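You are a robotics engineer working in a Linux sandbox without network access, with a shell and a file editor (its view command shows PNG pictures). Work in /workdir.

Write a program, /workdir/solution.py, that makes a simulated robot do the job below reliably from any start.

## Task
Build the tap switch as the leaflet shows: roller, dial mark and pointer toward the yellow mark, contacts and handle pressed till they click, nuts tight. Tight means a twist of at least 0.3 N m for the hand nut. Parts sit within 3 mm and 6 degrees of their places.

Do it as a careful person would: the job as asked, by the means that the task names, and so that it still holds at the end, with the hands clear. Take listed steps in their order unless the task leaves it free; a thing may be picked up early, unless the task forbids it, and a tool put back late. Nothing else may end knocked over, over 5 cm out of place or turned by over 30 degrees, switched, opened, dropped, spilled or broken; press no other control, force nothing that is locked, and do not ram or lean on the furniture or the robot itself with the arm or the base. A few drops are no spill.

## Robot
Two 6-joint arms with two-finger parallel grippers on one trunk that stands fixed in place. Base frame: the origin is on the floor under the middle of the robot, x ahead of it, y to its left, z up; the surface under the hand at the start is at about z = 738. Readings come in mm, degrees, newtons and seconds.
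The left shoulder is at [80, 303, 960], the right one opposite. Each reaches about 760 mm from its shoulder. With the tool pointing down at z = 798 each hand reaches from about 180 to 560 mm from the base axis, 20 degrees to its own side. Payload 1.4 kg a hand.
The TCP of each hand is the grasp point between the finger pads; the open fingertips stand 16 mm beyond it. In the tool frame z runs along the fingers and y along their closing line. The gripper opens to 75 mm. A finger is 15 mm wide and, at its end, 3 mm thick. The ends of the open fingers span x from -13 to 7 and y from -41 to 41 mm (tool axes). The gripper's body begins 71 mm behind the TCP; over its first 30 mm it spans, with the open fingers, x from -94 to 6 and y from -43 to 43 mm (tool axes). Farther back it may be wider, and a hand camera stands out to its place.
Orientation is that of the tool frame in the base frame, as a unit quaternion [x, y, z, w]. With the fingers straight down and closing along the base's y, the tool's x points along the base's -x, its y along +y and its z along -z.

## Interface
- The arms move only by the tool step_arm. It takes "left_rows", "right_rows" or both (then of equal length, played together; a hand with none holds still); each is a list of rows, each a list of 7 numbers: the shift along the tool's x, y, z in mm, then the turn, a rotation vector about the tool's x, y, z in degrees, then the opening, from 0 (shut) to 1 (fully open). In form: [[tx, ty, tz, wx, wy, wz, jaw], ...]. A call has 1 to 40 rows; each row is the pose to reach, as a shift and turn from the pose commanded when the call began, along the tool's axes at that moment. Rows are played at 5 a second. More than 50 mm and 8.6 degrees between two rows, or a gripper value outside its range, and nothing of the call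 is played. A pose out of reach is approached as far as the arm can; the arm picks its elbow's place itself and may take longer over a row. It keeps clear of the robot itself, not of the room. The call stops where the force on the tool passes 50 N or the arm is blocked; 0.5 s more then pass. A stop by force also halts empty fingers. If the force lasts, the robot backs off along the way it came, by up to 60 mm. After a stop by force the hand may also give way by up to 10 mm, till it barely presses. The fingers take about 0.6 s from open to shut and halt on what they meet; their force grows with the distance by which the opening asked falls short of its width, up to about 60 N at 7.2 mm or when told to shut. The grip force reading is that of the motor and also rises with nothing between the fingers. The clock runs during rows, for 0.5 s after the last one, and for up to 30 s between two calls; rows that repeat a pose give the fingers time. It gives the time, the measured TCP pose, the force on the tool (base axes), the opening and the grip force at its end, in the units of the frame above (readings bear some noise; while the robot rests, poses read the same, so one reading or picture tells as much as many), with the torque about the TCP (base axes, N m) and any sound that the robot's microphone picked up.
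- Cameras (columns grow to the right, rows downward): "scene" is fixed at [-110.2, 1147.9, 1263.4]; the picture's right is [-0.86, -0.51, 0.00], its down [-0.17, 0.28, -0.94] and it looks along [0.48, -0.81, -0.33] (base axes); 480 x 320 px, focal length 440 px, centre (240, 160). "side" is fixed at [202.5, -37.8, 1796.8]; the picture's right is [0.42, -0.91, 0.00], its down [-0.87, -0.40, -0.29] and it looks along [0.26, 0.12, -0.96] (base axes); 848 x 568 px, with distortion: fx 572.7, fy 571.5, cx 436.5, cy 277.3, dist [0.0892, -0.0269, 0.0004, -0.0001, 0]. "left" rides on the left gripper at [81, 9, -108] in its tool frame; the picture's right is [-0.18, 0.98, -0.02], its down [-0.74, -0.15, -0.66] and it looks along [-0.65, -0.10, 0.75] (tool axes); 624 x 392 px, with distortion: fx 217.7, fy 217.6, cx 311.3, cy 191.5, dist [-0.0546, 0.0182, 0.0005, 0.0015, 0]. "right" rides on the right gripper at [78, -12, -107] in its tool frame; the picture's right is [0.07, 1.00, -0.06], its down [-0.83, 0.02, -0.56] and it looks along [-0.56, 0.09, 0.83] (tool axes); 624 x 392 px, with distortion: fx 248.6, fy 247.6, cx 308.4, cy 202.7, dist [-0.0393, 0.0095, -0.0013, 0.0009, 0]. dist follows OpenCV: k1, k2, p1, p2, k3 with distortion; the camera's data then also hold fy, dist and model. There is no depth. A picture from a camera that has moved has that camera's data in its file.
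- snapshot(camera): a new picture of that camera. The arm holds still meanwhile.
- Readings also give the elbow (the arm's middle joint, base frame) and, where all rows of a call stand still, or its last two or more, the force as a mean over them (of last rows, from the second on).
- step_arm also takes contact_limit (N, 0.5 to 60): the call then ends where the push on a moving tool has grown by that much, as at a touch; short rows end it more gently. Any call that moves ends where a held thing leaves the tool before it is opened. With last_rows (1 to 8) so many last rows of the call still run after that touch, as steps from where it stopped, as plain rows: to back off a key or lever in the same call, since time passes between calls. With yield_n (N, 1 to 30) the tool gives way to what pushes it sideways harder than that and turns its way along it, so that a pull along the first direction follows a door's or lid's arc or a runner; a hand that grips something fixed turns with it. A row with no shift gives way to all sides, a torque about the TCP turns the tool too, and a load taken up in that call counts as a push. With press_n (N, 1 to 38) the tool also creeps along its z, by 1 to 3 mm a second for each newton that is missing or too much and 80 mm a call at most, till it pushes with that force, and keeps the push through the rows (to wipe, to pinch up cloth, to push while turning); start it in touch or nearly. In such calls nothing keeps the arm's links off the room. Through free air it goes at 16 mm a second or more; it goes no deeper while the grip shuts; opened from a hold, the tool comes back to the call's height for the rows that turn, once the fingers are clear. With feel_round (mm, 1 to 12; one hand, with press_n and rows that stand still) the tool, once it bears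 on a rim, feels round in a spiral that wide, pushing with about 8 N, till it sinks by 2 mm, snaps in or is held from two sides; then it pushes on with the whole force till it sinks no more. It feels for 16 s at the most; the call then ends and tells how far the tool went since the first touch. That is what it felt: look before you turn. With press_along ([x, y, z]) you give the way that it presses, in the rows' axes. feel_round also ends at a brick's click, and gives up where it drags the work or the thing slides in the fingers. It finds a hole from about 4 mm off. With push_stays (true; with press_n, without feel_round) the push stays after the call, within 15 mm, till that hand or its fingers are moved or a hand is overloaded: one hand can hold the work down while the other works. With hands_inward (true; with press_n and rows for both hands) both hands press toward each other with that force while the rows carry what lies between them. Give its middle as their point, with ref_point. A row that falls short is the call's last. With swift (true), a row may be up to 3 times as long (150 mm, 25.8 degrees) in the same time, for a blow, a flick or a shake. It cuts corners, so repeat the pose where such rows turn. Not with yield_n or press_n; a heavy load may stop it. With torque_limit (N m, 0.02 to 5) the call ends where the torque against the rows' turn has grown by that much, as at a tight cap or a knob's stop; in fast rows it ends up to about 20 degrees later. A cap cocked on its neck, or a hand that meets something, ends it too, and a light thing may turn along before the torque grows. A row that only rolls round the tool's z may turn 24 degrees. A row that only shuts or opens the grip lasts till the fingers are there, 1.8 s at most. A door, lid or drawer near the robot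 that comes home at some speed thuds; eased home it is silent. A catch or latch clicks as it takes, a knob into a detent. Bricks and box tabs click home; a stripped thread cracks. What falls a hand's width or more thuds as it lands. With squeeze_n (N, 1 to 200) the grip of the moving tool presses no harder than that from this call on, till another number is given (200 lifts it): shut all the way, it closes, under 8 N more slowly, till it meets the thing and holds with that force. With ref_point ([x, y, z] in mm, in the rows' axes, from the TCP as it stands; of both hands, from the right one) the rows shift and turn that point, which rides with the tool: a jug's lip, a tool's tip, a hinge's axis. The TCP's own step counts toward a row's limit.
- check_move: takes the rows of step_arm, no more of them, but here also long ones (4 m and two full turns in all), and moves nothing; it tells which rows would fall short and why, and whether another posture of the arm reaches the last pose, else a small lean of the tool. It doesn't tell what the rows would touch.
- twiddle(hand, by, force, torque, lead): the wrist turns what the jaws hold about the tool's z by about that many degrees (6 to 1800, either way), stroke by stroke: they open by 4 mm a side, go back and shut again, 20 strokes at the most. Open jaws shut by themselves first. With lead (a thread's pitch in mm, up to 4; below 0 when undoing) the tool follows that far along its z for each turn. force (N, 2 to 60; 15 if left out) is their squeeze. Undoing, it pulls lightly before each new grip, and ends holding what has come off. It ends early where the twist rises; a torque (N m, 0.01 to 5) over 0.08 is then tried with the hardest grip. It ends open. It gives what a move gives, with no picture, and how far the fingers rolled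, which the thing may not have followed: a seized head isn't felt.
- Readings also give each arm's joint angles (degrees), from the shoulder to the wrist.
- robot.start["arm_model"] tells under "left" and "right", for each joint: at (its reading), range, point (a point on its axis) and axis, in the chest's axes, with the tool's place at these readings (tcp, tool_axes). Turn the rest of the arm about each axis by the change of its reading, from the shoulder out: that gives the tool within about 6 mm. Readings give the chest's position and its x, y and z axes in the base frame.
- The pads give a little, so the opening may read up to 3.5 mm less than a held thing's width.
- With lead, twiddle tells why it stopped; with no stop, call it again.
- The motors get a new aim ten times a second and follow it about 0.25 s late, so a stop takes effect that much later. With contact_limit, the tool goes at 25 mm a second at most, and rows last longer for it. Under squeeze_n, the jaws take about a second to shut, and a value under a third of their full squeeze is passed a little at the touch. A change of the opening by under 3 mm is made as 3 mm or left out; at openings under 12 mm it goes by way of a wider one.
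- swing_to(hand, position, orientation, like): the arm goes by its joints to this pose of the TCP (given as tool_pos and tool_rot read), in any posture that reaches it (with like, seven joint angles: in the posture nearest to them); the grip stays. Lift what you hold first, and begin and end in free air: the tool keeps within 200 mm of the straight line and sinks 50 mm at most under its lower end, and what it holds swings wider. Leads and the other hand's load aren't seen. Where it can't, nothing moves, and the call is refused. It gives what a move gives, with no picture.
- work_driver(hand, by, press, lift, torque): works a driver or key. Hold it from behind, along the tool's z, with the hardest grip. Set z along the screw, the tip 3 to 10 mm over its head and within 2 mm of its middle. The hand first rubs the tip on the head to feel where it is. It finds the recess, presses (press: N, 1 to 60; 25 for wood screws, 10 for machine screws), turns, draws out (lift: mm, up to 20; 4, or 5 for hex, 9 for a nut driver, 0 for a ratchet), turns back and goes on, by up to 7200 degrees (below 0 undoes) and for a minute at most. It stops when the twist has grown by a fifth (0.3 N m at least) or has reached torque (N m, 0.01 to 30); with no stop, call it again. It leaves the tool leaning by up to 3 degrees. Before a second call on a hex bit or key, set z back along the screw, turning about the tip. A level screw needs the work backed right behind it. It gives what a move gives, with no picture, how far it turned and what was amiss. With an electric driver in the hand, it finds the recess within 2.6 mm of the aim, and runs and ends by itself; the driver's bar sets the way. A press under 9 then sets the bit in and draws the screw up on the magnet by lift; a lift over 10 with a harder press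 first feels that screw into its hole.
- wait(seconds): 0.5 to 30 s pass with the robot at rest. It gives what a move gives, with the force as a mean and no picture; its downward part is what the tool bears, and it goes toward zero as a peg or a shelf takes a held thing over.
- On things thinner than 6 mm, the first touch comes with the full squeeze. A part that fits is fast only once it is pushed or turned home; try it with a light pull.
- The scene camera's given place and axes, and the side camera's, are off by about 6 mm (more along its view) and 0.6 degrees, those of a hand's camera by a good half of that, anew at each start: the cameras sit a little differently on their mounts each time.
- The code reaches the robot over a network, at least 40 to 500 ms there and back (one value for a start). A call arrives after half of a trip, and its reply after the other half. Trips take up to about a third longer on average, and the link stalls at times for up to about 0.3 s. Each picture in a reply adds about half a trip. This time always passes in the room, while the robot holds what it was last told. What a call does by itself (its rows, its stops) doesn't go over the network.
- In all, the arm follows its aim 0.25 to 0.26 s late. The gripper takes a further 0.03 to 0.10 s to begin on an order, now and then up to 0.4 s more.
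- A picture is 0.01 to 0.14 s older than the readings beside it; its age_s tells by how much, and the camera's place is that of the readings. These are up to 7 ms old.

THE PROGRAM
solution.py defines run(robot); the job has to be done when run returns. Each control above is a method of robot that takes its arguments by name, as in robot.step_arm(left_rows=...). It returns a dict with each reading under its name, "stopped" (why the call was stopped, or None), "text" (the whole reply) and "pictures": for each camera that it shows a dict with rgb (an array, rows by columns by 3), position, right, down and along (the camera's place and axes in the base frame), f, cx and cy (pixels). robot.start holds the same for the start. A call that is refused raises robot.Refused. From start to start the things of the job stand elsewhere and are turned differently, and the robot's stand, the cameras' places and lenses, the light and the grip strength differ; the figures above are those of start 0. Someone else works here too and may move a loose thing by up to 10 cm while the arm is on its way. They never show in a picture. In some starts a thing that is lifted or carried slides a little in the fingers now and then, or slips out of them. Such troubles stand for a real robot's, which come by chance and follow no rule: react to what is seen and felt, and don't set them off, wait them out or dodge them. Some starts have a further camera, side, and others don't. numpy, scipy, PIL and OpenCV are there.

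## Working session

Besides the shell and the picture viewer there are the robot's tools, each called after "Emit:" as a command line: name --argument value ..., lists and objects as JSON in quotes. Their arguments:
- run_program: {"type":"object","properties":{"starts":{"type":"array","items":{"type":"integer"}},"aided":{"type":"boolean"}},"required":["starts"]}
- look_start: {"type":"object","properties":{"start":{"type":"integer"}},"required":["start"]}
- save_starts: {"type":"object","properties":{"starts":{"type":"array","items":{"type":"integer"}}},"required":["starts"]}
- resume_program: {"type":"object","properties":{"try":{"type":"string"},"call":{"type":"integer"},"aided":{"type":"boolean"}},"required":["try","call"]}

Start 0 reads:
time_s: 0.0
left_tool_pos: [264.2, 336.1, 965.4]
left_tool_rot: [0.003, 1.0, 0.001, -0.006]
left_wrist_force: [0.4, 0.3, -1.1]
left_ft_torque: [-0.03, -0.02, -0.03]
left_width: 74.9
left_grip_force: 0.0
left_joint angles: [-8.1, -3.9, 0.0, 111.8, 72.8, 90.2, -8.4]
left_elbow: [62.1, 299.9, 1223.0]
right_tool_pos: [314.6, -359.4, 961.1]
right_tool_rot: [0.002, 1.0, -0.006, -0.001]
right_wrist_force: [0.6, 0.1, -0.8]
right_ft_torque: [-0.03, 0.02, -0.02]
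right_width: 74.9
right_grip_force: 0.0
right_joint angles: [-10.9, 7.1, 0.0, 101.3, 71.5, 90.7, -10.7]
right_elbow: [112.2, -309.9, 1222.2]
chest position: [0.0, 0.1, 959.9]
chest axes: [[1.0, -0.0001, 0.0], [0.0001, 1.0, 0.0], [0.0, 0.0, 1.0]]
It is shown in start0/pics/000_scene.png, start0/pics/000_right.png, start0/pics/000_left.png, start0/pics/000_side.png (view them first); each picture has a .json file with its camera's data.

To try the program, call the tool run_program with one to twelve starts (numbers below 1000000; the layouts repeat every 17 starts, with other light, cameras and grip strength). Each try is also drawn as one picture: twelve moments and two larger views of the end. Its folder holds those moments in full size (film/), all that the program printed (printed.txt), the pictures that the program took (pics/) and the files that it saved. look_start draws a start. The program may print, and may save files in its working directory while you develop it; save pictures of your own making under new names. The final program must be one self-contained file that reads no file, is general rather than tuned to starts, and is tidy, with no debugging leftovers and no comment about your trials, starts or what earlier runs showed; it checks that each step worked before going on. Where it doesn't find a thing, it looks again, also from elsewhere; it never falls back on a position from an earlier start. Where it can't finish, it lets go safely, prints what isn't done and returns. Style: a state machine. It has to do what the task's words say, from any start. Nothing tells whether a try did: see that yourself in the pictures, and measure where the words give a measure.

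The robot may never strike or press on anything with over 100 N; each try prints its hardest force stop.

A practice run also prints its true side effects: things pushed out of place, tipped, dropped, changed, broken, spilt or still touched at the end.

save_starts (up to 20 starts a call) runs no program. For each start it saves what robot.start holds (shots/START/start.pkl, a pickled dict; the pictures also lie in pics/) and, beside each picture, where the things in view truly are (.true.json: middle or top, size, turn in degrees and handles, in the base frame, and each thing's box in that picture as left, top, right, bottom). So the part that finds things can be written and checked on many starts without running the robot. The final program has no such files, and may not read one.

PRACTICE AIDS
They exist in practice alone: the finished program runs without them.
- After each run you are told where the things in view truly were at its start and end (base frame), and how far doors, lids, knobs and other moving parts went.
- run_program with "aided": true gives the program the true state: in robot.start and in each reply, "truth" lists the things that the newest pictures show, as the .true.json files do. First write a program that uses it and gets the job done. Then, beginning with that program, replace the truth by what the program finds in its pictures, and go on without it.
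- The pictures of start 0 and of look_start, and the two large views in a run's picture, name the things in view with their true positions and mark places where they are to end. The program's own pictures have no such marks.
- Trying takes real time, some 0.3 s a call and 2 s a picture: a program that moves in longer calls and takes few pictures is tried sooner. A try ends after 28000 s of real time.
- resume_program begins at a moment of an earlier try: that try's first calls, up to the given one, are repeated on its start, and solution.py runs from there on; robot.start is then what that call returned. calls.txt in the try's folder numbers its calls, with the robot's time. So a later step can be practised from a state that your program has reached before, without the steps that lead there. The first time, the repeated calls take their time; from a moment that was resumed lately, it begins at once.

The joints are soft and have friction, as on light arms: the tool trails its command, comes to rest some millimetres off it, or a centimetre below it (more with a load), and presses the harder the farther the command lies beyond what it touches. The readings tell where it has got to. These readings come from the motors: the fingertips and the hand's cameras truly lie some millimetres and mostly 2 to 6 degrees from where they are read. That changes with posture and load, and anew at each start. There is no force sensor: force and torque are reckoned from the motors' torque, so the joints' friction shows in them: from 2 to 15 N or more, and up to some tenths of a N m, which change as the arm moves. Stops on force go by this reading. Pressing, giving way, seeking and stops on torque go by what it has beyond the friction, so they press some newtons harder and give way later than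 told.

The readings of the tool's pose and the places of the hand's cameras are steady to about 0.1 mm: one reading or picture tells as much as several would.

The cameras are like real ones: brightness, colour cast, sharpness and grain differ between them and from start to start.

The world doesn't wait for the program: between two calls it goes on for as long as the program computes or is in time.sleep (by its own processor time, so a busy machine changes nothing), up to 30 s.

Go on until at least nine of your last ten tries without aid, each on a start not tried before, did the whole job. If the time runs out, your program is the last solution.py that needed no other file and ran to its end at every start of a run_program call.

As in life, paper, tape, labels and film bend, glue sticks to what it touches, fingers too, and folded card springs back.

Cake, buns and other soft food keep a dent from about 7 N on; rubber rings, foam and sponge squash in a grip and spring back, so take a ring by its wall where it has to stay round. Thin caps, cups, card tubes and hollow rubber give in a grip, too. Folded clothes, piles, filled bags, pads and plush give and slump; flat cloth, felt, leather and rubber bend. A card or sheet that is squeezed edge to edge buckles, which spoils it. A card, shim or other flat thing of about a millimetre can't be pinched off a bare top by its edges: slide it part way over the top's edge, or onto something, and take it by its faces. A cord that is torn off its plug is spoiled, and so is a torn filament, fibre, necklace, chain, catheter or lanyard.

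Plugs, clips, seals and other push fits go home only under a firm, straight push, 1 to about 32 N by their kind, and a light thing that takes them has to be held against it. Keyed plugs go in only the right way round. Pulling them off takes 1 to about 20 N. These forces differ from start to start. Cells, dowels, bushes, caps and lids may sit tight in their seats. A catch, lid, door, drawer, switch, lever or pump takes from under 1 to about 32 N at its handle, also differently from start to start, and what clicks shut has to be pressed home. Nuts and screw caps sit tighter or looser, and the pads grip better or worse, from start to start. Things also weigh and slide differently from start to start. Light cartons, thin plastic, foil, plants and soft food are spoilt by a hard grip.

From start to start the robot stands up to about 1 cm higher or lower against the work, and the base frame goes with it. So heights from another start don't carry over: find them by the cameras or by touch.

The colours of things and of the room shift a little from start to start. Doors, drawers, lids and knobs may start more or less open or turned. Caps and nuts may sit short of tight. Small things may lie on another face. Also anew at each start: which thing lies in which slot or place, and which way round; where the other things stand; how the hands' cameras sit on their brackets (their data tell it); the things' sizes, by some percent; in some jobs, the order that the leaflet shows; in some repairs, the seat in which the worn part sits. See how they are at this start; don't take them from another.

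```bash
cd /workdir; ls -laR . | head -50; cat start0/pics/*.json; nproc; free -g; python3 -V
```

```text
.:
total 16
drwxr-xr-x  4 agent agent 4096 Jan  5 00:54 .
drwxr-xr-x 22 root  root  4096 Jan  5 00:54 ..
drwxr-xr-x  2 agent agent 4096 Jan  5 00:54 pics
drwxr-xr-x  3 agent agent 4096 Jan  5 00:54 start0

./pics:
total 8
drwxr-xr-x 2 agent agent 4096 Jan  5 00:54 .
drwxr-xr-x 4 agent agent 4096 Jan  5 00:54 ..

./start0:
total 12
drwxr-xr-x 3 agent agent 4096 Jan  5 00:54 .
drwxr-xr-x 4 agent agent 4096 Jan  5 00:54 ..
drwxr-xr-x 2 agent agent 4096 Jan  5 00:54 pics

./start0/pics:
total 1640
drwxr-xr-x 2 agent agent   4096 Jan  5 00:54 .
drwxr-xr-x 3 agent agent   4096 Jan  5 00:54 ..
-rw-r--r-- 1 agent agent    275 Jan  1  1970 000_left.json
-rw-r--r-- 1 agent agent 328772 Jan  1  1970 000_left.png
-rw-r--r-- 1 agent agent    275 Jan  1  1970 000_right.json
-rw-r--r-- 1 agent agent 328819 Jan  1  1970 000_right.png
-rw-r--r-- 1 agent agent    199 Jan  1  1970 000_scene.json
-rw-r--r-- 1 agent agent 267833 Jan  1  1970 000_scene.png
-rw-r--r-- 1 agent agent    272 Jan  1  1970 000_side.json
-rw-r--r-- 1 agent agent 720809 Jan  1  1970 000_side.png
{"position": [184.1, 346.6, 1074.2], "right": [0.1811, 0.9832, 0.0203], "down": [0.7443, -0.1504, 0.6506], "along": [0.6428, -0.1028, -0.7592], "f": 217.7, "cx": 311.3, "cy": 191.5, "fy": 217.6, "dist": [-0.0546, 0.0182, 0.0005, 0.0015, 0], "model": "radial", "age_s": 0.103}{"position": [237.3, -369.5, 1068.3], "right": [-0.0658, 0.9967, 0.0471], "down": [0.8279, 0.0283, 0.5603], "along": [0.5571, 0.0758, -0.827], "f": 248.6, "cx": 308.4, "cy": 202.7, "fy": 247.6, "dist": [-0.0393, 0.0095, -0.0013, 0.0009, 0], "model": "radial", "age_s": 0.104}{"position": [-110.2, 1147.9, 1263.4], "right": [-0.8621, -0.5067, 0.0], "down":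 [-0.1666, 0.2835, -0.9444], "along": [0.4785, -0.8142, -0.3288], "f": 439.6, "cx": 240.0, "cy": 160.0, "age_s": 0.118}{"position": [202.5, -37.8, 1796.8], "right": [0.4199, -0.9076, 0.0], "down": [-0.8688, -0.402, -0.2891], "along": [0.2623, 0.1214, -0.9573], "f": 572.7, "cx": 436.5, "cy": 277.3, "fy": 571.5, "dist": [0.0892, -0.0269, 0.0004, -0.0001, 0], "model": "radial", "age_s": 0.1}2
               total        used        free      shared  buff/cache   available
Mem:               3           0           3           0           0           3
Swap:              0           0           0
Python 3.13.15
```

View /workdir/start0/pics/000_scene.png

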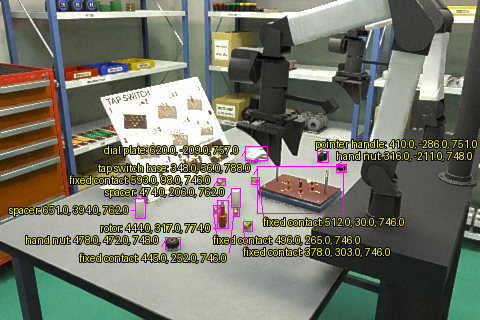

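View /workdir/start0/pics/000_right.png

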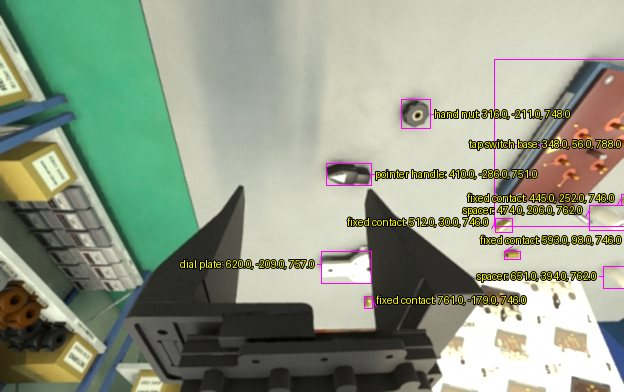

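View /workdir/start0/pics/000_left.png

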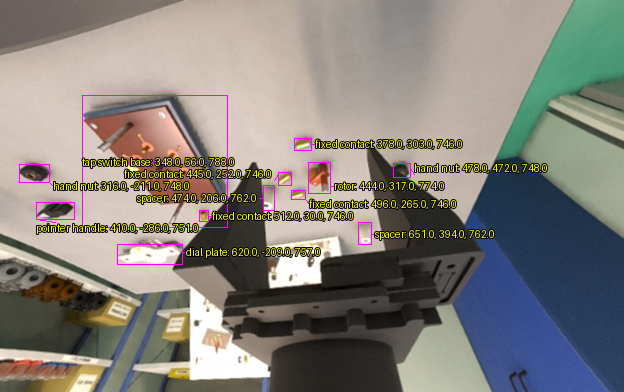

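View /workdir/start0/pics/000_side.png

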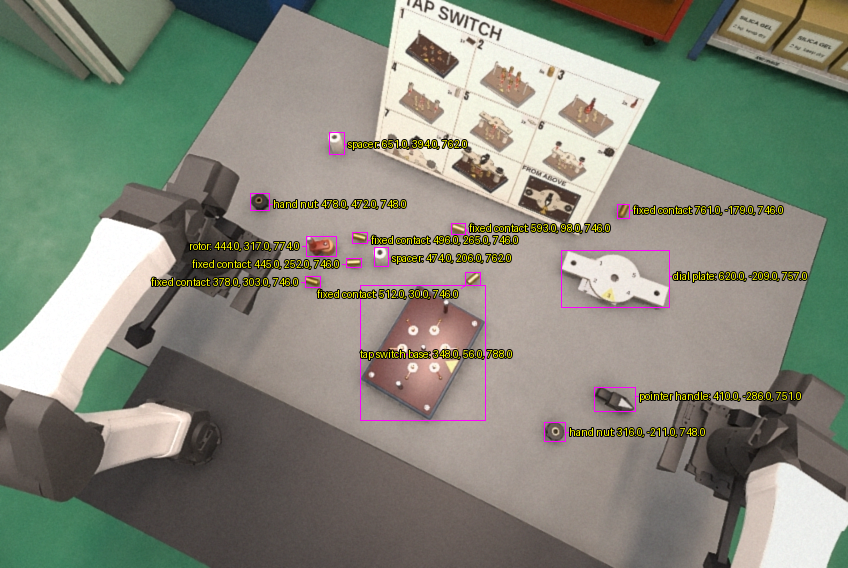

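Emit:
save_starts --starts '[0,1,2,3,4,5,6,7,8,9,10,11,12,13,14,15,16]'

```text
shots/0: start.pkl, pics/000_scene.true.json, pics/000_right.true.json, pics/000_left.true.json, pics/000_side.true.json
shots/1: start.pkl, pics/000_scene.true.json, pics/000_right.true.json, pics/000_left.true.json, pics/000_side.true.json
shots/2: start.pkl, pics/000_scene.true.json, pics/000_right.true.json, pics/000_left.true.json, pics/000_side.true.json
shots/3: start.pkl, pics/000_scene.true.json, pics/000_right.true.json, pics/000_left.true.json, pics/000_side.true.json
shots/4: start.pkl, pics/000_scene.true.json, pics/000_right.true.json, pics/000_left.true.json, pics/000_side.true.json
shots/5: start.pkl, pics/000_scene.true.json, pics/000_right.true.json, pics/000_left.true.json, pics/000_side.true.json
shots/6: start.pkl, pics/000_scene.true.json, pics/000_right.true.json, pics/000_left.true.json, pics/000_side.true.json
shots/7: start.pkl, pics/000_scene.true.json, pics/000_right.true.json, pics/000_left.true.json, pics/000_side.true.json
shots/8: start.pkl, pics/000_scene.true.json, pics/000_right.true.json, pics/000_left.true.json, pics/000_side.true.json
shots/9: start.pkl, pics/000_scene.true.json, pics/000_right.true.json, pics/000_left.true.json, pics/000_side.true.json
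shots/10: start.pkl, pics/000_scene.true.json, pics/000_right.true.json, pics/000_left.true.json, pics/000_side.true.json
shots/11: start.pkl, pics/000_scene.true.json, pics/000_right.true.json, pics/000_left.true.json, pics/000_side.true.json
shots/12: start.pkl, pics/000_scene.true.json, pics/000_right.true.json, pics/000_left.true.json, pics/000_side.true.json
shots/13: start.pkl, pics/000_scene.true.json, pics/000_right.true.json, pics/000_left.true.json, pics/000_side.true.json
shots/14: start.pkl, pics/000_scene.true.json, pics/000_right.true.json, pics/000_left.true.json, pics/000_side.true.json
shots/15: start.pkl, pics/000_scene.true.json, pics/000_right.true.json, pics/000_left.true.json, pics/000_side.true.json
shots/16: start.pkl, pics/000_scene.true.json, pics/000_right.true.json, pics/000_left.true.json, pics/000_side.true.json
```

```bash
cd /workdir; ls -R shots/0 shots/1; cat shots/0/pics/000_side.true.json; echo; python3 -c "
import pickle
d=pickle.load(open('shots/0/start.pkl','rb'))
for k,v in d.items():
    if k=='pictures':
        for c,p in v.items(): print(c,{a:(b if a!='rgb' else b.shape) for a,b in p.items()})
    else: print(k,':',v)
"; pip list 2>/dev/null
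```

```text
shots/0:
pics
start.pkl

shots/0/pics:
000_left.json
000_left.png
000_left.true.json
000_right.json
000_right.png
000_right.true.json
000_scene.json
000_scene.png
000_scene.true.json
000_side.json
000_side.png
000_side.true.json

shots/1:
pics
start.pkl

shots/1/pics:
000_left.json
000_left.png
000_left.true.json
000_right.json
000_right.png
000_right.true.json
000_scene.json
000_scene.png
000_scene.true.json
000_side.json
000_side.png
000_side.true.json
{"time_s": 0.0, "things": [{"name": "tap switch base", "centre": [348.0, 56.0, 788.0], "size": [204.0, 145.0, 99.0], "yaw": -5.0, "tilt": 0, "foot_top_z": [738.0, 837.0], "box": [360, 285, 485, 420]}, {"name": "rotor", "centre": [444.0, 317.0, 774.0], "size": [28.0, 46.0, 72.0], "yaw": 35.0, "tilt": 0, "foot_top_z": [738.0, 810.0], "box": [306, 236, 336, 256]}, {"name": "spacer", "centre": [474.0, 206.0, 762.0], "size": [24.0, 24.0, 47.0], "yaw": 33.0, "tilt": 0, "foot_top_z": [738.0, 785.0], "box": [374, 247, 388, 266]}, {"name": "spacer", "centre": [651.0, 394.0, 762.0], "size": [24.0, 24.0, 47.0], "yaw": -96.0, "tilt": 0, "foot_top_z": [738.0, 785.0], "box": [329, 132, 344, 154]}, {"name": "dial plate", "centre": [620.0, -209.0, 757.0], "size": [193.0, 92.0, 9.0], "yaw": -87.0, "tilt": 0, "foot_top_z": [752.0, 761.0], "box": [561, 250, 669, 307]}, {"name": "fixed contact", "centre": [512.0, 30.0, 746.0], "size": [15.0, 15.0, 26.0], "yaw": -24.0, "tilt": 90, "foot_top_z": [738.0, 753.0], "box": [465, 272, 480, 285]}, {"name": "fixed contact", "centre": [593.0, 98.0, 746.0], "size": [15.0, 15.0, 26.0], "yaw": 93.0, "tilt": 90, "foot_top_z": [738.0, 753.0], "box": [451, 223, 465, 234]}, {"name": "fixed contact", "centre": [496.0, 265.0, 746.0], "size": [15.0, 15.0, 26.0], "yaw": 99.0, "tilt": 90, "foot_top_z":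 [738.0, 753.0], "box": [352, 232, 367, 243]}, {"name": "fixed contact", "centre": [761.0, -179.0, 746.0], "size": [15.0, 15.0, 26.0], "yaw": 177.0, "tilt": 90, "foot_top_z": [738.0, 753.0], "box": [617, 204, 629, 218]}, {"name": "fixed contact", "centre": [378.0, 303.0, 746.0], "size": [15.0, 15.0, 26.0], "yaw": -84.0, "tilt": 90, "foot_top_z": [738.0, 753.0], "box": [305, 276, 320, 287]}, {"name": "fixed contact", "centre": [445.0, 252.0, 746.0], "size": [15.0, 15.0, 26.0], "yaw": 118.0, "tilt": 90, "foot_top_z": [738.0, 753.0], "box": [346, 258, 361, 267]}, {"name": "hand nut", "centre": [316.0, -211.0, 748.0], "size": [31.0, 31.0, 19.0], "yaw": -130.0, "tilt": 0, "foot_top_z": [738.0, 758.0], "box": [544, 422, 565, 441]}, {"name": "hand nut", "centre": [478.0, 472.0, 748.0], "size": [31.0, 31.0, 19.0], "yaw": 45.0, "tilt": 0, "foot_top_z": [738.0, 758.0], "box": [250, 193, 269, 210]}, {"name": "pointer handle", "centre": [410.0, -286.0, 751.0], "size": [24.0, 64.0, 26.0], "yaw": -3.0, "tilt": 0, "foot_top_z": [738.0, 764.0], "box": [594, 387, 635, 411]}]}
stopped : None
text : time_s: 0.0
left_tool_pos: [264.2, 336.1, 965.4]
left_tool_rot: [0.003, 1.0, 0.001, -0.006]
left_wrist_force: [0.4, 0.3, -1.1]
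left_ft_torque: [-0.03, -0.02, -0.03]
left_width: 74.9
left_grip_force: 0.0
left_joint angles: [-8.1, -3.9, 0.0, 111.8, 72.8, 90.2, -8.4]
left_elbow: [62.1, 299.9, 1223.0]
right_tool_pos: [314.6, -359.4, 961.1]
right_tool_rot: [0.002, 1.0, -0.006, -0.001]
right_wrist_force: [0.6, 0.1, -0.8]
right_ft_torque: [-0.03, 0.02, -0.02]
right_width: 74.9
right_grip_force: 0.0
right_joint angles: [-10.9, 7.1, 0.0, 101.3, 71.5, 90.7, -10.7]
right_elbow: [112.2, -309.9, 1222.2]
chest position: [0.0, 0.1, 959.9]
chest axes: [[1.0, -0.0001, 0.0], [0.0001, 1.0, 0.0], [0.0, 0.0, 1.0]]
time_s : 0.0
left_tool_pos : [264.2, 336.1, 965.4]
left_tool_rot : [0.003, 1.0, 0.001, -0.006]
left_wrist_force : [0.4, 0.3, -1.1]
left_ft_torque : [-0.03, -0.02, -0.03]
left_width : 74.9
left_grip_force : 0.0
left_joint angles : [-8.1, -3.9, 0.0, 111.8, 72.8, 90.2, -8.4]
left_elbow : [62.1, 299.9, 1223.0]
right_tool_pos : [314.6, -359.4, 961.1]
right_tool_rot : [0.002, 1.0, -0.006, -0.001]
right_wrist_force : [0.6, 0.1, -0.8]
right_ft_torque : [-0.03, 0.02, -0.02]
right_width : 74.9
right_grip_force : 0.0
right_joint angles : [-10.9, 7.1, 0.0, 101.3, 71.5, 90.7, -10.7]
right_elbow : [112.2, -309.9, 1222.2]
chest position : [0.0, 0.1, 959.9]
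chest axes : [[1.0, -0.0001, 0.0], [0.0001, 1.0, 0.0], [0.0, 0.0, 1.0]]
scene {'position': array([-110.2, 1147.9, 1263.4]), 'right': array([-0.8621, -0.5067,  0.    ]), 'down': array([-0.1666,  0.2835, -0.9444]), 'along': array([ 0.4785, -0.8142, -0.3288]), 'f': 439.6, 'cx': 240.0, 'cy': 160.0, 'age_s': 0.118, 'rgb': (320, 480, 3)}
right {'position': array([ 237.3, -369.5, 1068.3]), 'right': array([-0.0658,  0.9967,  0.0471]), 'down': array([0.8279, 0.0283, 0.5603]), 'along': array([ 0.5571,  0.0758, -0.827 ]), 'f': 248.6, 'cx': 308.4, 'cy': 202.7, 'fy': 247.6, 'dist': array([-0.0393,  0.0095, -0.0013,  0.0009,  0.    ]), 'model': 'radial', 'age_s': 0.104, 'rgb': (392, 624, 3)}
left {'position': array([ 184.1,  346.6, 1074.2]), 'right': array([0.1811, 0.9832, 0.0203]), 'down': array([ 0.7443, -0.1504,  0.6506]), 'along': array([ 0.6428, -0.1028, -0.7592]), 'f': 217.7, 'cx': 311.3, 'cy': 191.5, 'fy': 217.6, 'dist': array([-0.0546,  0.0182,  0.0005,  0.0015,  0.    ]), 'model': 'radial', 'age_s': 0.103, 'rgb': (392, 624, 3)}
side {'position': array([ 202.5,  -37.8, 1796.8]), 'right': array([ 0.4199, -0.9076,  0.    ]), 'down': array([-0.8688, -0.402 , -0.2891]), 'along': array([ 0.2623,  0.1214, -0.9573]), 'f': 572.7, 'cx': 436.5, 'cy': 277.3, 'fy': 571.5, 'dist': array([ 0.0892, -0.0269,  0.0004, -0.0001,  0.    ]), 'model': 'radial', 'age_s': 0.1, 'rgb': (568, 848, 3)}
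arm_model : {'left': {'at': [-8.11, -3.9, 0.0, 111.83, 72.76, 90.15, -8.44], 'range': [[-148.0, 173.0], [-88.0, 118.0], [0.0, 0.0], [2.0, 175.0], [-88.0, 88.0], [2.0, 178.0], [-118.0, 118.0]], 'point': [[60.0, 300.0, -40.9], [79.8, 302.8, 0.0], [79.8, 302.8, 0.0], [62.0, 300.3, 263.4], [311.1, 335.7, 245.1], [349.3, 341.2, 170.6], [309.8, 335.7, 135.8]], 'axis': [[0.0, 0.0, -1.0], [-0.141, 0.99, 0.0], [0.0, 0.0, 0.0], [-0.141, 0.99, 0.0], [-0.141, 0.99, 0.0], [0.9899, 0.141, -0.012], [0.0122, -0.001, 0.9999]], 'slides': [False, False, False, False, False, False, False], 'tcp': [264.2, 336.1, 5.3], 'tool_axes': [[-0.9999, 0.0059, 0.0122], [0.0059, 1.0, 0.0009], [-0.0122, 0.001, -0.9999]]}, 'right': {'at': [-10.89, 7.13, 0.0, 101.33, 71.46, 90.73, -10.69], 'range': [[-148.0, 173.0], [-88.0, 118.0], [0.0, 0.0], [2.0, 175.0], [-88.0, 88.0], [2.0, 178.0], [-118.0, 118.0]], 'point': [[60.0, -300.0, -40.9], [79.6, -303.8, 0.0], [79.6, -303.8, 0.0], [111.8, -309.9, 262.0], [358.7, -357.4, 241.3], [397.6, -364.9, 167.4], [358.7, -357.9, 132.0]], 'axis': [[0.0, 0.0, 1.0], [0.1889, 0.982, 0.0], [0.0, 0.0, 0.0], [0.1889, 0.982, 0.0], [0.1889, 0.982, 0.0], [-0.982, 0.1889, -0.0014], [-0.0011, -0.0128, -0.9999]], 'slides': [False, False, False, False, False, False, False], 'tcp': [314.6, -359.4, 1.1], 'tool_axes': [[-1.0, 0.0035, 0.001], [0.0035, 0.9999, -0.0128], [-0.0011, -0.0128, -0.9999]]}}
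```

```bash
cd /workdir; mkdir -p tmp; cat > t.py <<'E'
import pickle,cv2,numpy as np
d=pickle.load(open('shots/0/start.pkl','rb'))
im=d['pictures']['side']['rgb'][:,:,::-1]
cv2.imwrite('tmp/a.png',cv2.resize(im[0:230,360:670],None,fx=4,fy=4,interpolation=cv2.INTER_CUBIC))
cv2.imwrite('tmp/b.png',cv2.resize(im[190:450,280:690],None,fx=3.5,fy=3.5,interpolation=cv2.INTER_CUBIC))
ims=[cv2.resize(pickle.load(open(f'shots/{s}/start.pkl','rb'))['pictures']['side']['rgb'][:,:,::-1],None,fx=.75,fy=.75,interpolation=cv2.INTER_AREA) for s in range(1,10)]
cv2.imwrite('tmp/c.png',np.vstack([np.hstack(ims[i*3:i*3+3]) for i in range(3)]))
E
python3 t.py
```

```text
(no output)
```

View /workdir/tmp/a.png

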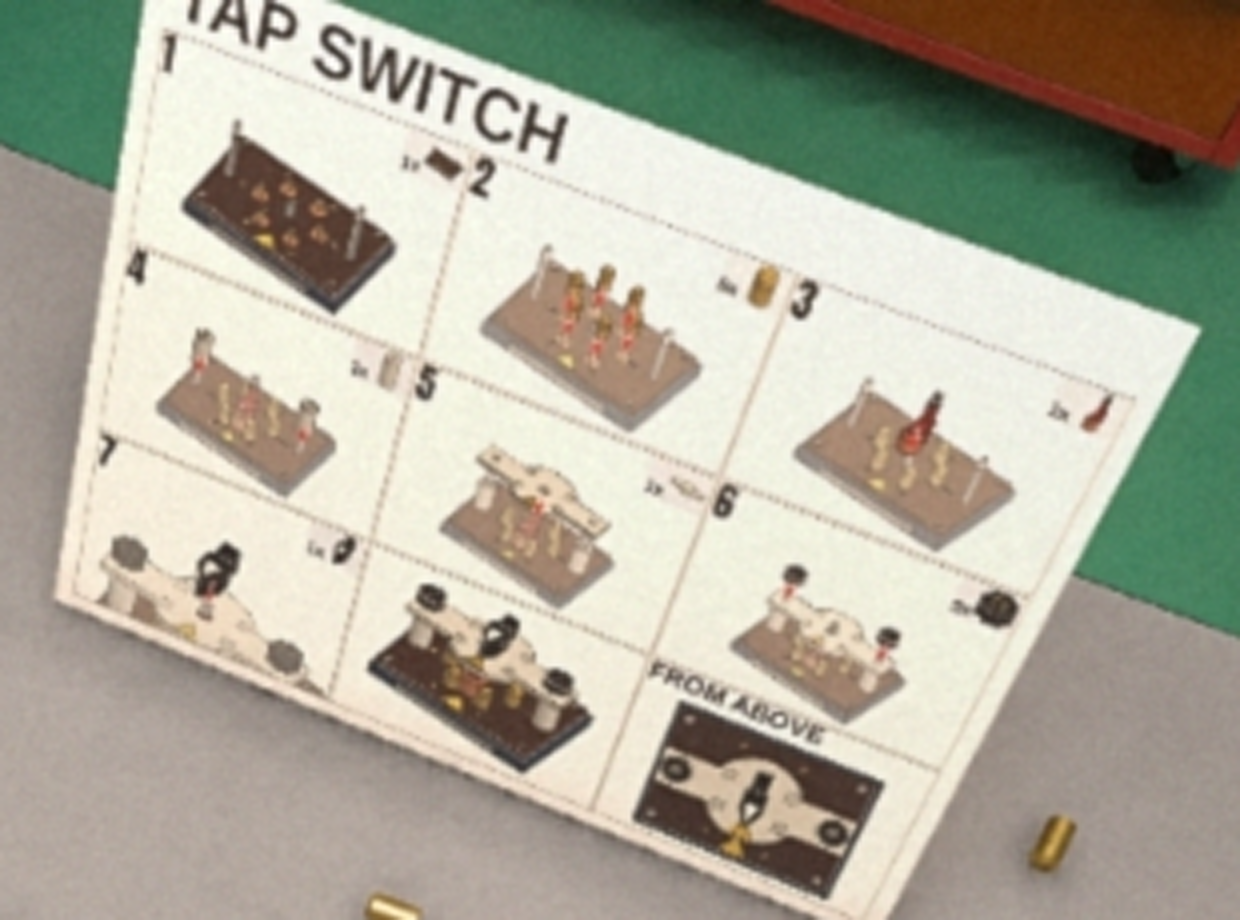

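View /workdir/tmp/b.png

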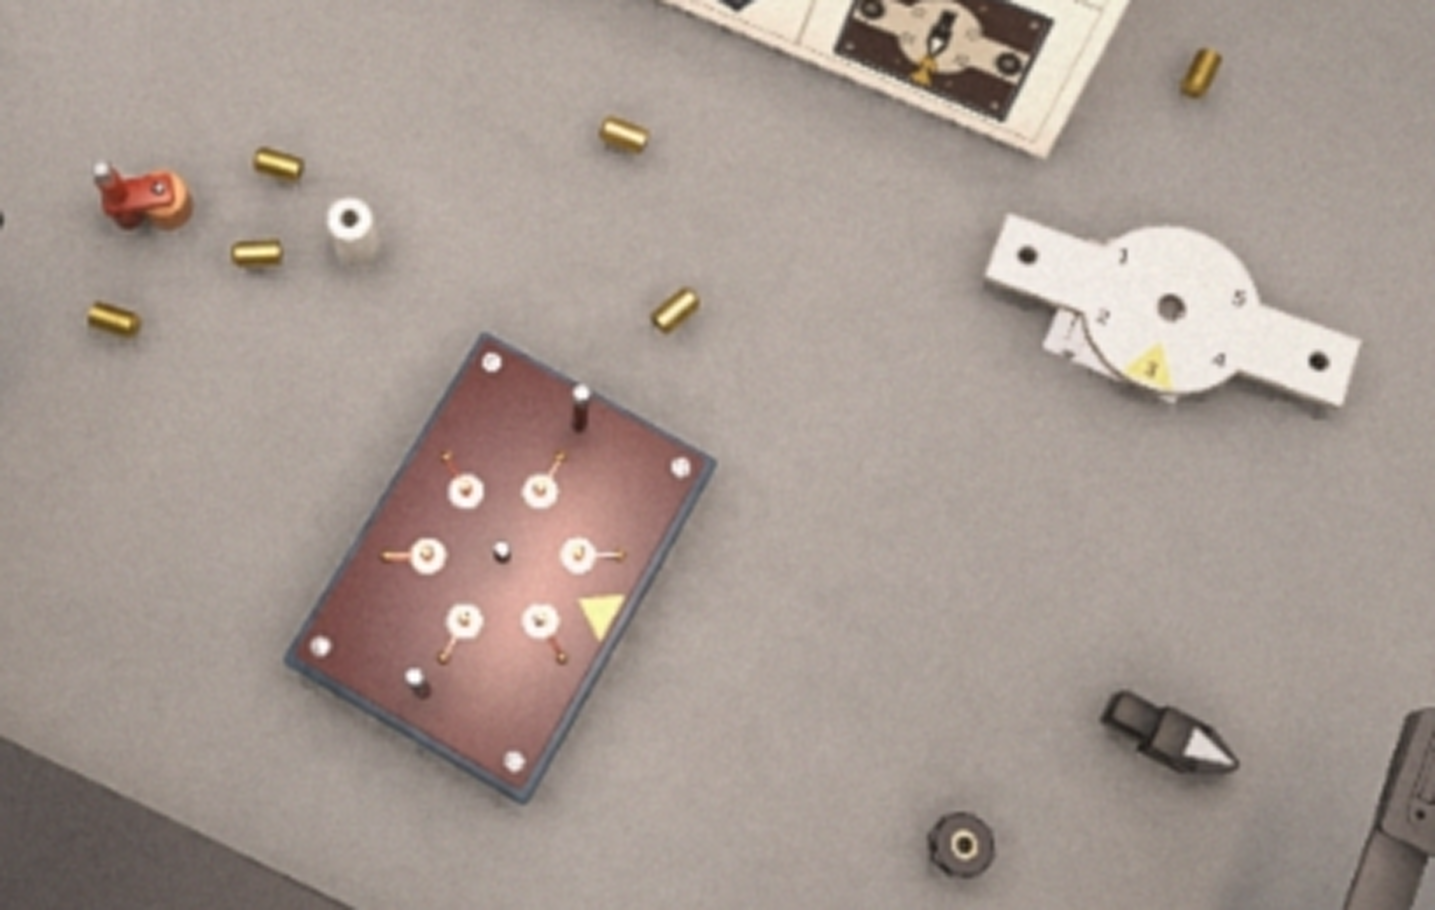

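View /workdir/tmp/c.png

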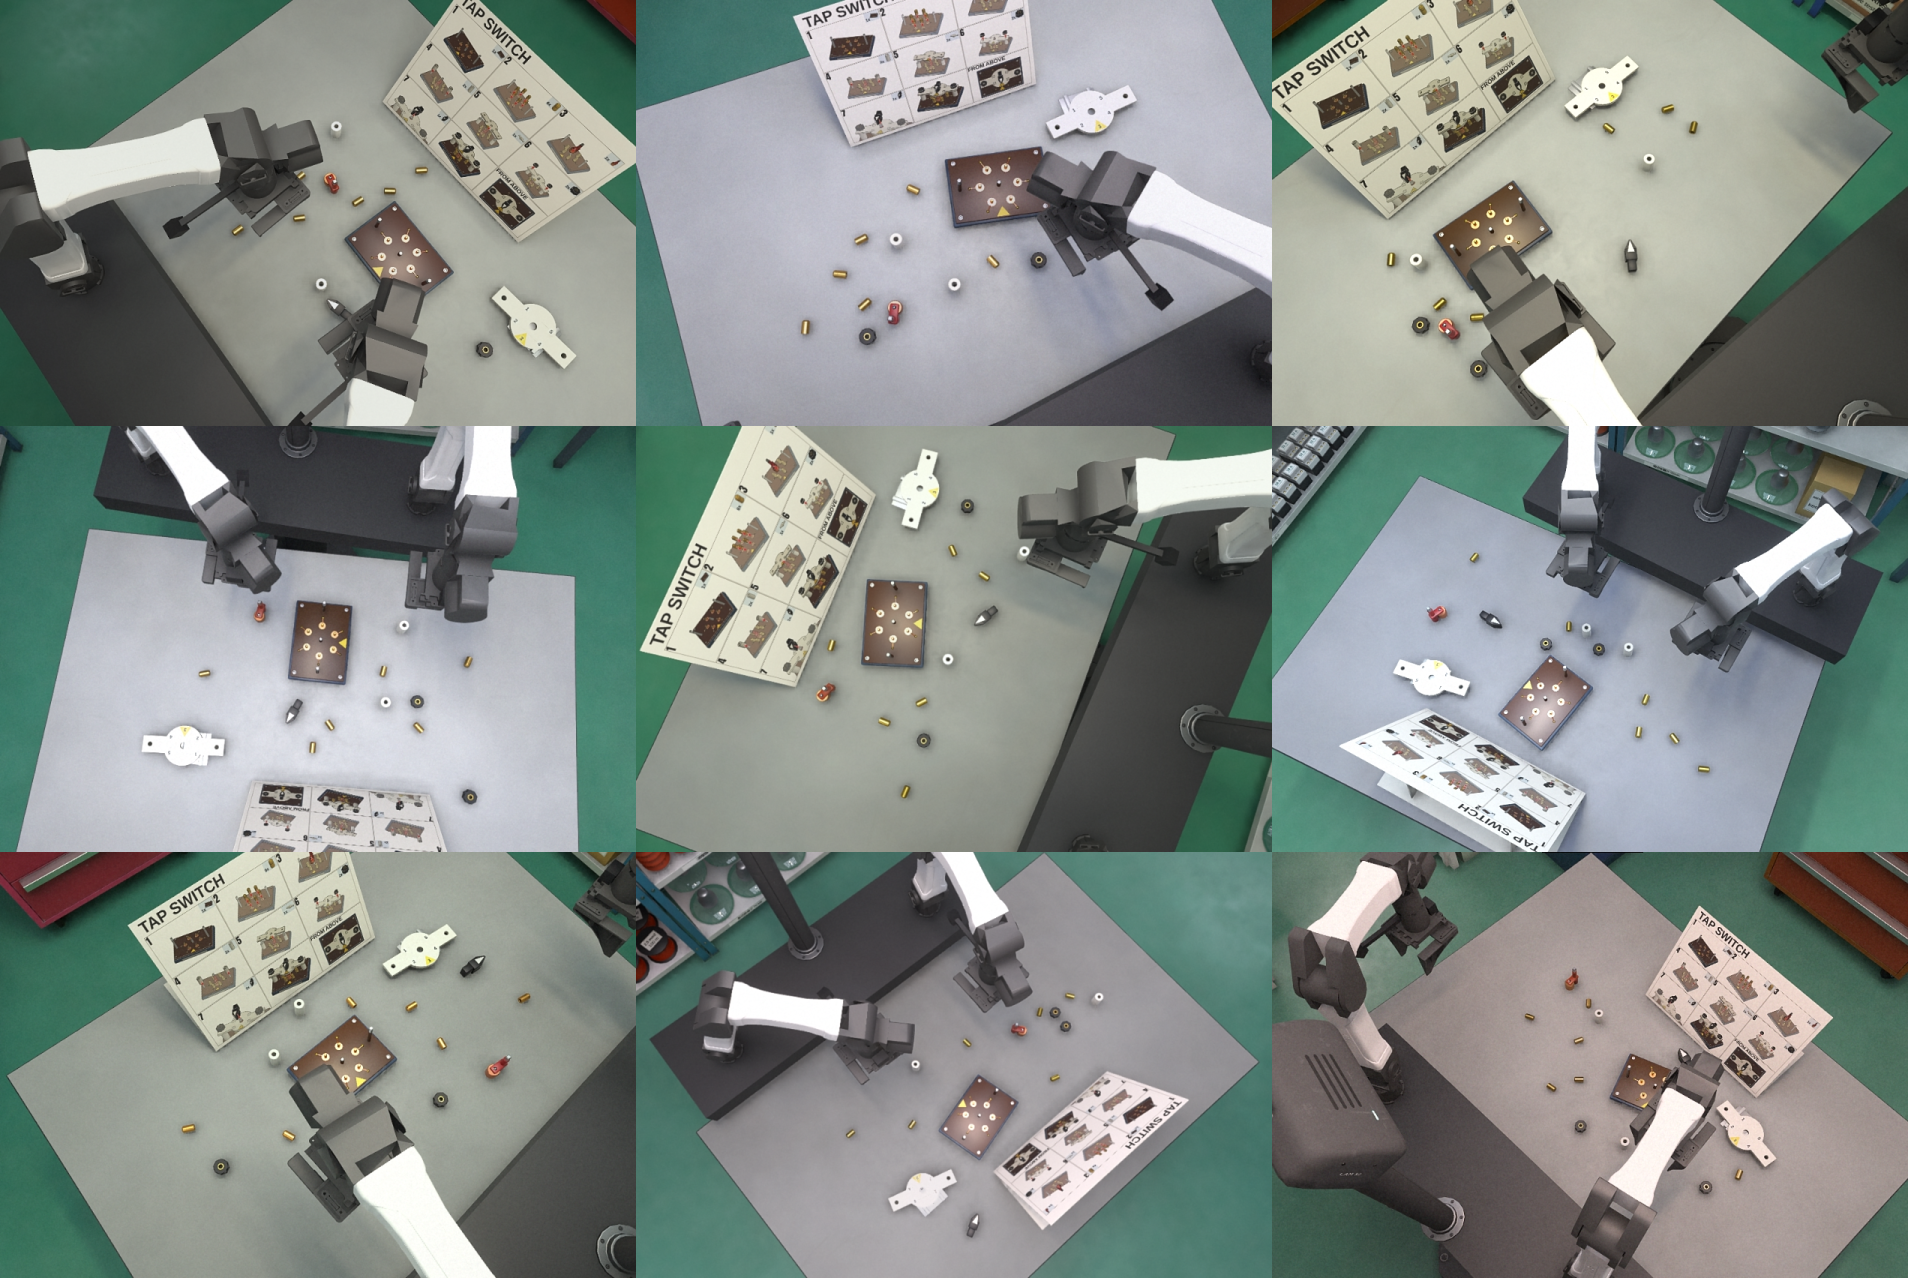

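Emit:
save_starts --starts '[17,18,19,20,34,35,51,100,101,1000,1001,5003,20007,77777,123456,500000,654321,900001,999998,999999]'

```text
shots/17: start.pkl, pics/000_scene.true.json, pics/000_right.true.json, pics/000_left.true.json, pics/000_side.true.json
shots/18: start.pkl, pics/000_scene.true.json, pics/000_right.true.json, pics/000_left.true.json, pics/000_side.true.json
shots/19: start.pkl, pics/000_scene.true.json, pics/000_right.true.json, pics/000_left.true.json, pics/000_side.true.json
shots/20: start.pkl, pics/000_scene.true.json, pics/000_right.true.json, pics/000_left.true.json, pics/000_side.true.json
shots/34: start.pkl, pics/000_scene.true.json, pics/000_right.true.json, pics/000_left.true.json, pics/000_side.true.json
shots/35: start.pkl, pics/000_scene.true.json, pics/000_right.true.json, pics/000_left.true.json, pics/000_side.true.json
shots/51: start.pkl, pics/000_scene.true.json, pics/000_right.true.json, pics/000_left.true.json, pics/000_side.true.json
shots/100: start.pkl, pics/000_scene.true.json, pics/000_right.true.json, pics/000_left.true.json, pics/000_side.true.json
shots/101: start.pkl, pics/000_scene.true.json, pics/000_right.true.json, pics/000_left.true.json, pics/000_side.true.json
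shots/1000: start.pkl, pics/000_scene.true.json, pics/000_right.true.json, pics/000_left.true.json, pics/000_side.true.json
shots/1001: start.pkl, pics/000_scene.true.json, pics/000_right.true.json, pics/000_left.true.json, pics/000_side.true.json
shots/5003: start.pkl, pics/000_scene.true.json, pics/000_right.true.json, pics/000_left.true.json, pics/000_side.true.json
shots/20007: start.pkl, pics/000_scene.true.json, pics/000_right.true.json, pics/000_left.true.json, pics/000_side.true.json
shots/77777: start.pkl, pics/000_scene.true.json, pics/000_right.true.json, pics/000_left.true.json, pics/000_side.true.json
shots/123456: start.pkl, pics/000_scene.true.json, pics/000_right.true.json, pics/000_left.true.json, pics/000_side.true.json
shots/500000: start.pkl, pics/000_scene.true.json, pics/000_right.true.json, pics/000_left.true.json, pics/000_side.true.json
shots/654321: start.pkl, pics/000_scene.true.json, pics/000_right.true.json, pics/000_left.true.json, pics/000_side.true.json
shots/900001: start.pkl, pics/000_scene.true.json, pics/000_right.true.json, pics/000_left.true.json, pics/000_side.true.json
shots/999998: start.pkl, pics/000_scene.true.json, pics/000_right.true.json, pics/000_left.true.json, pics/000_side.true.json
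shots/999999: start.pkl, pics/000_scene.true.json, pics/000_right.true.json, pics/000_left.true.json, pics/000_side.true.json
```

Emit:
look_start --start 1

```text
time_s: 0.0
left_tool_pos: [343.4, 193.7, 972.1]
left_tool_rot: [0.002, 1.0, 0.003, -0.002]
left_wrist_force: [-0.1, 0.3, -0.3]
left_ft_torque: [-0.03, -0.01, 0.02]
left_width: 75.2
left_grip_force: 0.1
left_joint angles: [18.1, 16.1, 0.0, 88.0, 76.2, 90.2, 17.9]
left_elbow: [149.0, 271.0, 1214.1]
right_tool_pos: [317.5, -103.7, 972.2]
right_tool_rot: [-0.001, 1.0, -0.001, 0.002]
right_wrist_force: [-0.4, 0.4, -0.4]
right_ft_torque: [-0.02, 0.0, 0.0]
right_width: 75.2
right_grip_force: 0.1
right_joint angles: [33.2, 19.3, 0.0, 83.6, 77.0, 90.2, 33.0]
right_elbow: [150.0, -241.3, 1209.1]
chest position: [-0.0, 0.1, 959.9]
chest axes: [[1.0, -0.0004, 0.0], [0.0004, 1.0, 0.0], [0.0, 0.0, 1.0]]
pictures: runs/003_start1/pics/000_scene.png, runs/003_start1/pics/000_right.png, runs/003_start1/pics/000_left.png, runs/003_start1/pics/000_side.png
```

View /workdir/runs/003_start1/pics/000_scene.png

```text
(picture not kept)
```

```bash
cd /workdir; cat > t.py <<'E'
import json,glob,pickle,os,cv2,numpy as np
for s in [0,17,34,51,1,18,35,1000,1001,999998,999999]:
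    d=pickle.load(open(f'shots/{s}/start.pkl','rb'))
    th={}
    for f in glob.glob(f'shots/{s}/pics/*.true.json'):
        for t in json.load(open(f))['things']:
            th[(t['name'],tuple(t['centre']))]=t
    print('=== ',s,s%17,d['left_tool_pos'],d['right_tool_pos'],[ (c,p['position'].tolist(),p['f']) for c,p in d['pictures'].items()])
    for k in sorted(th):
        t=th[k]
        if t['name'] in('rotor','tap switch base'): print('  ',t['name'],t['centre'],t['size'],t['yaw'])
ims=[pickle.load(open(f'shots/{s}/start.pkl','rb'))['pictures']['scene']['rgb'][:,:,::-1] for s in range(1,13)]
cv2.imwrite('tmp/c.png',np.vstack([np.hstack(ims[i*4:i*4+4]) for i in range(3)]))
ims=[pickle.load(open(f'shots/{s}/start.pkl','rb'))['pictures'][c]['rgb'][:,:,::-1] for s,c in [(1,'left'),(1,'right'),(2,'right'),(3,'left'),(4,'right'),(11,'right'),(13,'left'),(14,'right'),(16,'left')]]
cv2.imwrite('tmp/b.png',np.vstack([np.hstack(ims[i*3:i*3+3]) for i in range(3)]))
E
python3 t.py
```

```text
===  0 0 [264.2, 336.1, 965.4] [314.6, -359.4, 961.1] [('scene', [-110.2, 1147.9, 1263.4], 439.6), ('right', [237.3, -369.5, 1068.3], 248.6), ('left', [184.1, 346.6, 1074.2], 217.7), ('side', [202.5, -37.8, 1796.8], 572.7)]
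   rotor [444.0, 317.0, 774.0] [28.0, 46.0, 72.0] 35.0
   tap switch base [348.0, 56.0, 788.0] [204.0, 145.0, 99.0] -5.0
===  17 0 [308.6, 374.0, 965.6] [314.4, -359.4, 961.0] [('scene', [92.1, 886.5, 1108.2], 421.8), ('right', [232.5, -365.6, 1070.5], 253.9), ('left', [221.4, 379.5, 1077.4], 260.0), ('side', [238.9, -147.5, 1785.7], 526.9)]
   rotor [444.0, 317.0, 774.0] [28.0, 46.0, 72.0] 35.0
   tap switch base [348.0, 56.0, 788.0] [204.0, 145.0, 99.0] -5.0
===  34 0 [295.2, 376.1, 1021.3] [313.7, -358.8, 959.9] [('scene', [179.3, 891.7, 1203.4], 401.6), ('right', [233.4, -360.5, 1068.2], 230.5), ('left', [218.5, 382.5, 1128.4], 254.9), ('side', [211.7, 126.9, 1803.0], 645.4)]
   rotor [444.0, 317.0, 774.0] [28.0, 46.0, 72.0] 35.0
   tap switch base [348.0, 56.0, 788.0] [204.0, 145.0, 99.0] -5.0
===  51 0 [231.0, 318.5, 965.3] [313.3, -358.6, 960.1] [('scene', [274.8, 913.8, 1209.0], 418.5), ('right', [228.8, -365.1, 1067.9], 238.1), ('left', [148.6, 323.2, 1075.5], 261.3), ('side', [250.9, -70.4, 1803.4], 558.0)]
   rotor [444.0, 317.0, 774.0] [28.0, 46.0, 72.0] 35.0
   tap switch base [348.0, 56.0, 788.0] [204.0, 145.0, 99.0] -5.0
===  1 1 [343.4, 193.7, 972.1] [317.5, -103.7, 972.2] [('scene', [99.6, -794.0, 1266.1], 439.6), ('right', [235.8, -109.4, 1082.2], 252.5), ('left', [261.4, 201.4, 1080.7], 214.1), ('side', [324.3, -39.8, 1808.5], 704.1)]
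   rotor [528.0, 187.0, 780.0] [25.0, 41.0, 65.0] 167.0
   tap switch base [540.0, -12.0, 793.0] [184.0, 131.0, 89.0] -91.0
===  18 1 [294.7, 153.8, 972.8] [284.2, -426.3, 969.3] [('scene', [2.1, 1029.2, 1353.2], 439.6), ('right', [204.1, -437.3, 1075.9], 234.5), ('left', [217.1, 167.8, 1080.6], 237.9), ('side', [198.2, -246.8, 1786.1], 682.9)]
   rotor [528.0, 187.0, 780.0] [25.0, 41.0, 65.0] 167.0
   tap switch base [540.0, -12.0, 793.0] [184.0, 131.0, 89.0] -91.0
===  35 1 [286.0, 171.4, 1024.8] [285.0, -426.9, 969.6] [('scene', [62.5, 738.9, 1096.5], 439.6), ('right', [206.4, -437.5, 1079.5], 231.3), ('left', [206.1, 176.2, 1131.5], 290.1), ('side', [291.9, -59.7, 1821.7], 768.0)]
   rotor [528.0, 187.0, 780.0] [25.0, 41.0, 65.0] 167.0
   tap switch base [540.0, -12.0, 793.0] [184.0, 131.0, 89.0] -91.0
===  1000 14 [303.6, 140.1, 983.1] [341.1, -198.8, 961.6] [('scene', [161.9, 1210.1, 1159.8], 439.6), ('right', [261.0, -211.8, 1066.4], 238.9), ('left', [221.1, 153.2, 1089.6], 225.4), ('side', [691.3, -30.4, 1783.6], 650.7)]
   rotor [433.0, 164.0, 769.0] [25.0, 41.0, 65.0] 95.0
   tap switch base [447.0, -28.0, 781.0] [185.0, 132.0, 90.0] -178.0
===  1001 15 [253.0, 470.8, 969.0] [306.6, -130.3, 970.6] [('scene', [202.8, -775.7, 1200.6], 424.2), ('right', [226.0, -135.7, 1076.4], 234.2), ('left', [171.0, 478.9, 1074.8], 251.4), ('side', [247.2, -175.1, 1789.0], 716.9)]
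   rotor [451.0, 252.0, 778.0] [25.0, 41.0, 65.0] -140.0
   tap switch base [567.0, -27.0, 790.0] [184.0, 131.0, 89.0] 51.0
===  999998 7 [323.8, 224.7, 997.6] [300.0, -401.7, 997.0] [('scene', [15.3, 711.3, 1284.2], 439.6), ('right', [211.1, -410.3, 1107.1], 211.8), ('left', [240.7, 231.6, 1103.5], 241.9), ('side', [602.5, 80.9, 1821.9], 606.4)]
   rotor [297.0, -148.0, 768.0] [26.0, 42.0, 66.0] 171.0
   tap switch base [523.0, 70.0, 780.0] [188.0, 134.0, 91.0] -93.0
===  999999 8 [213.4, 510.6, 963.6] [295.4, -405.5, 961.2] [('scene', [-49.1, 858.2, 1068.0], 439.6), ('right', [218.2, -413.4, 1069.2], 282.4), ('left', [135.9, 521.5, 1071.6], 235.2), ('side', [283.7, 100.5, 1857.6], 605.7)]
   rotor [443.0, 299.0, 771.0] [24.0, 40.0, 62.0] 127.0
   tap switch base [551.0, 75.0, 782.0] [177.0, 126.0, 86.0] -74.0
```

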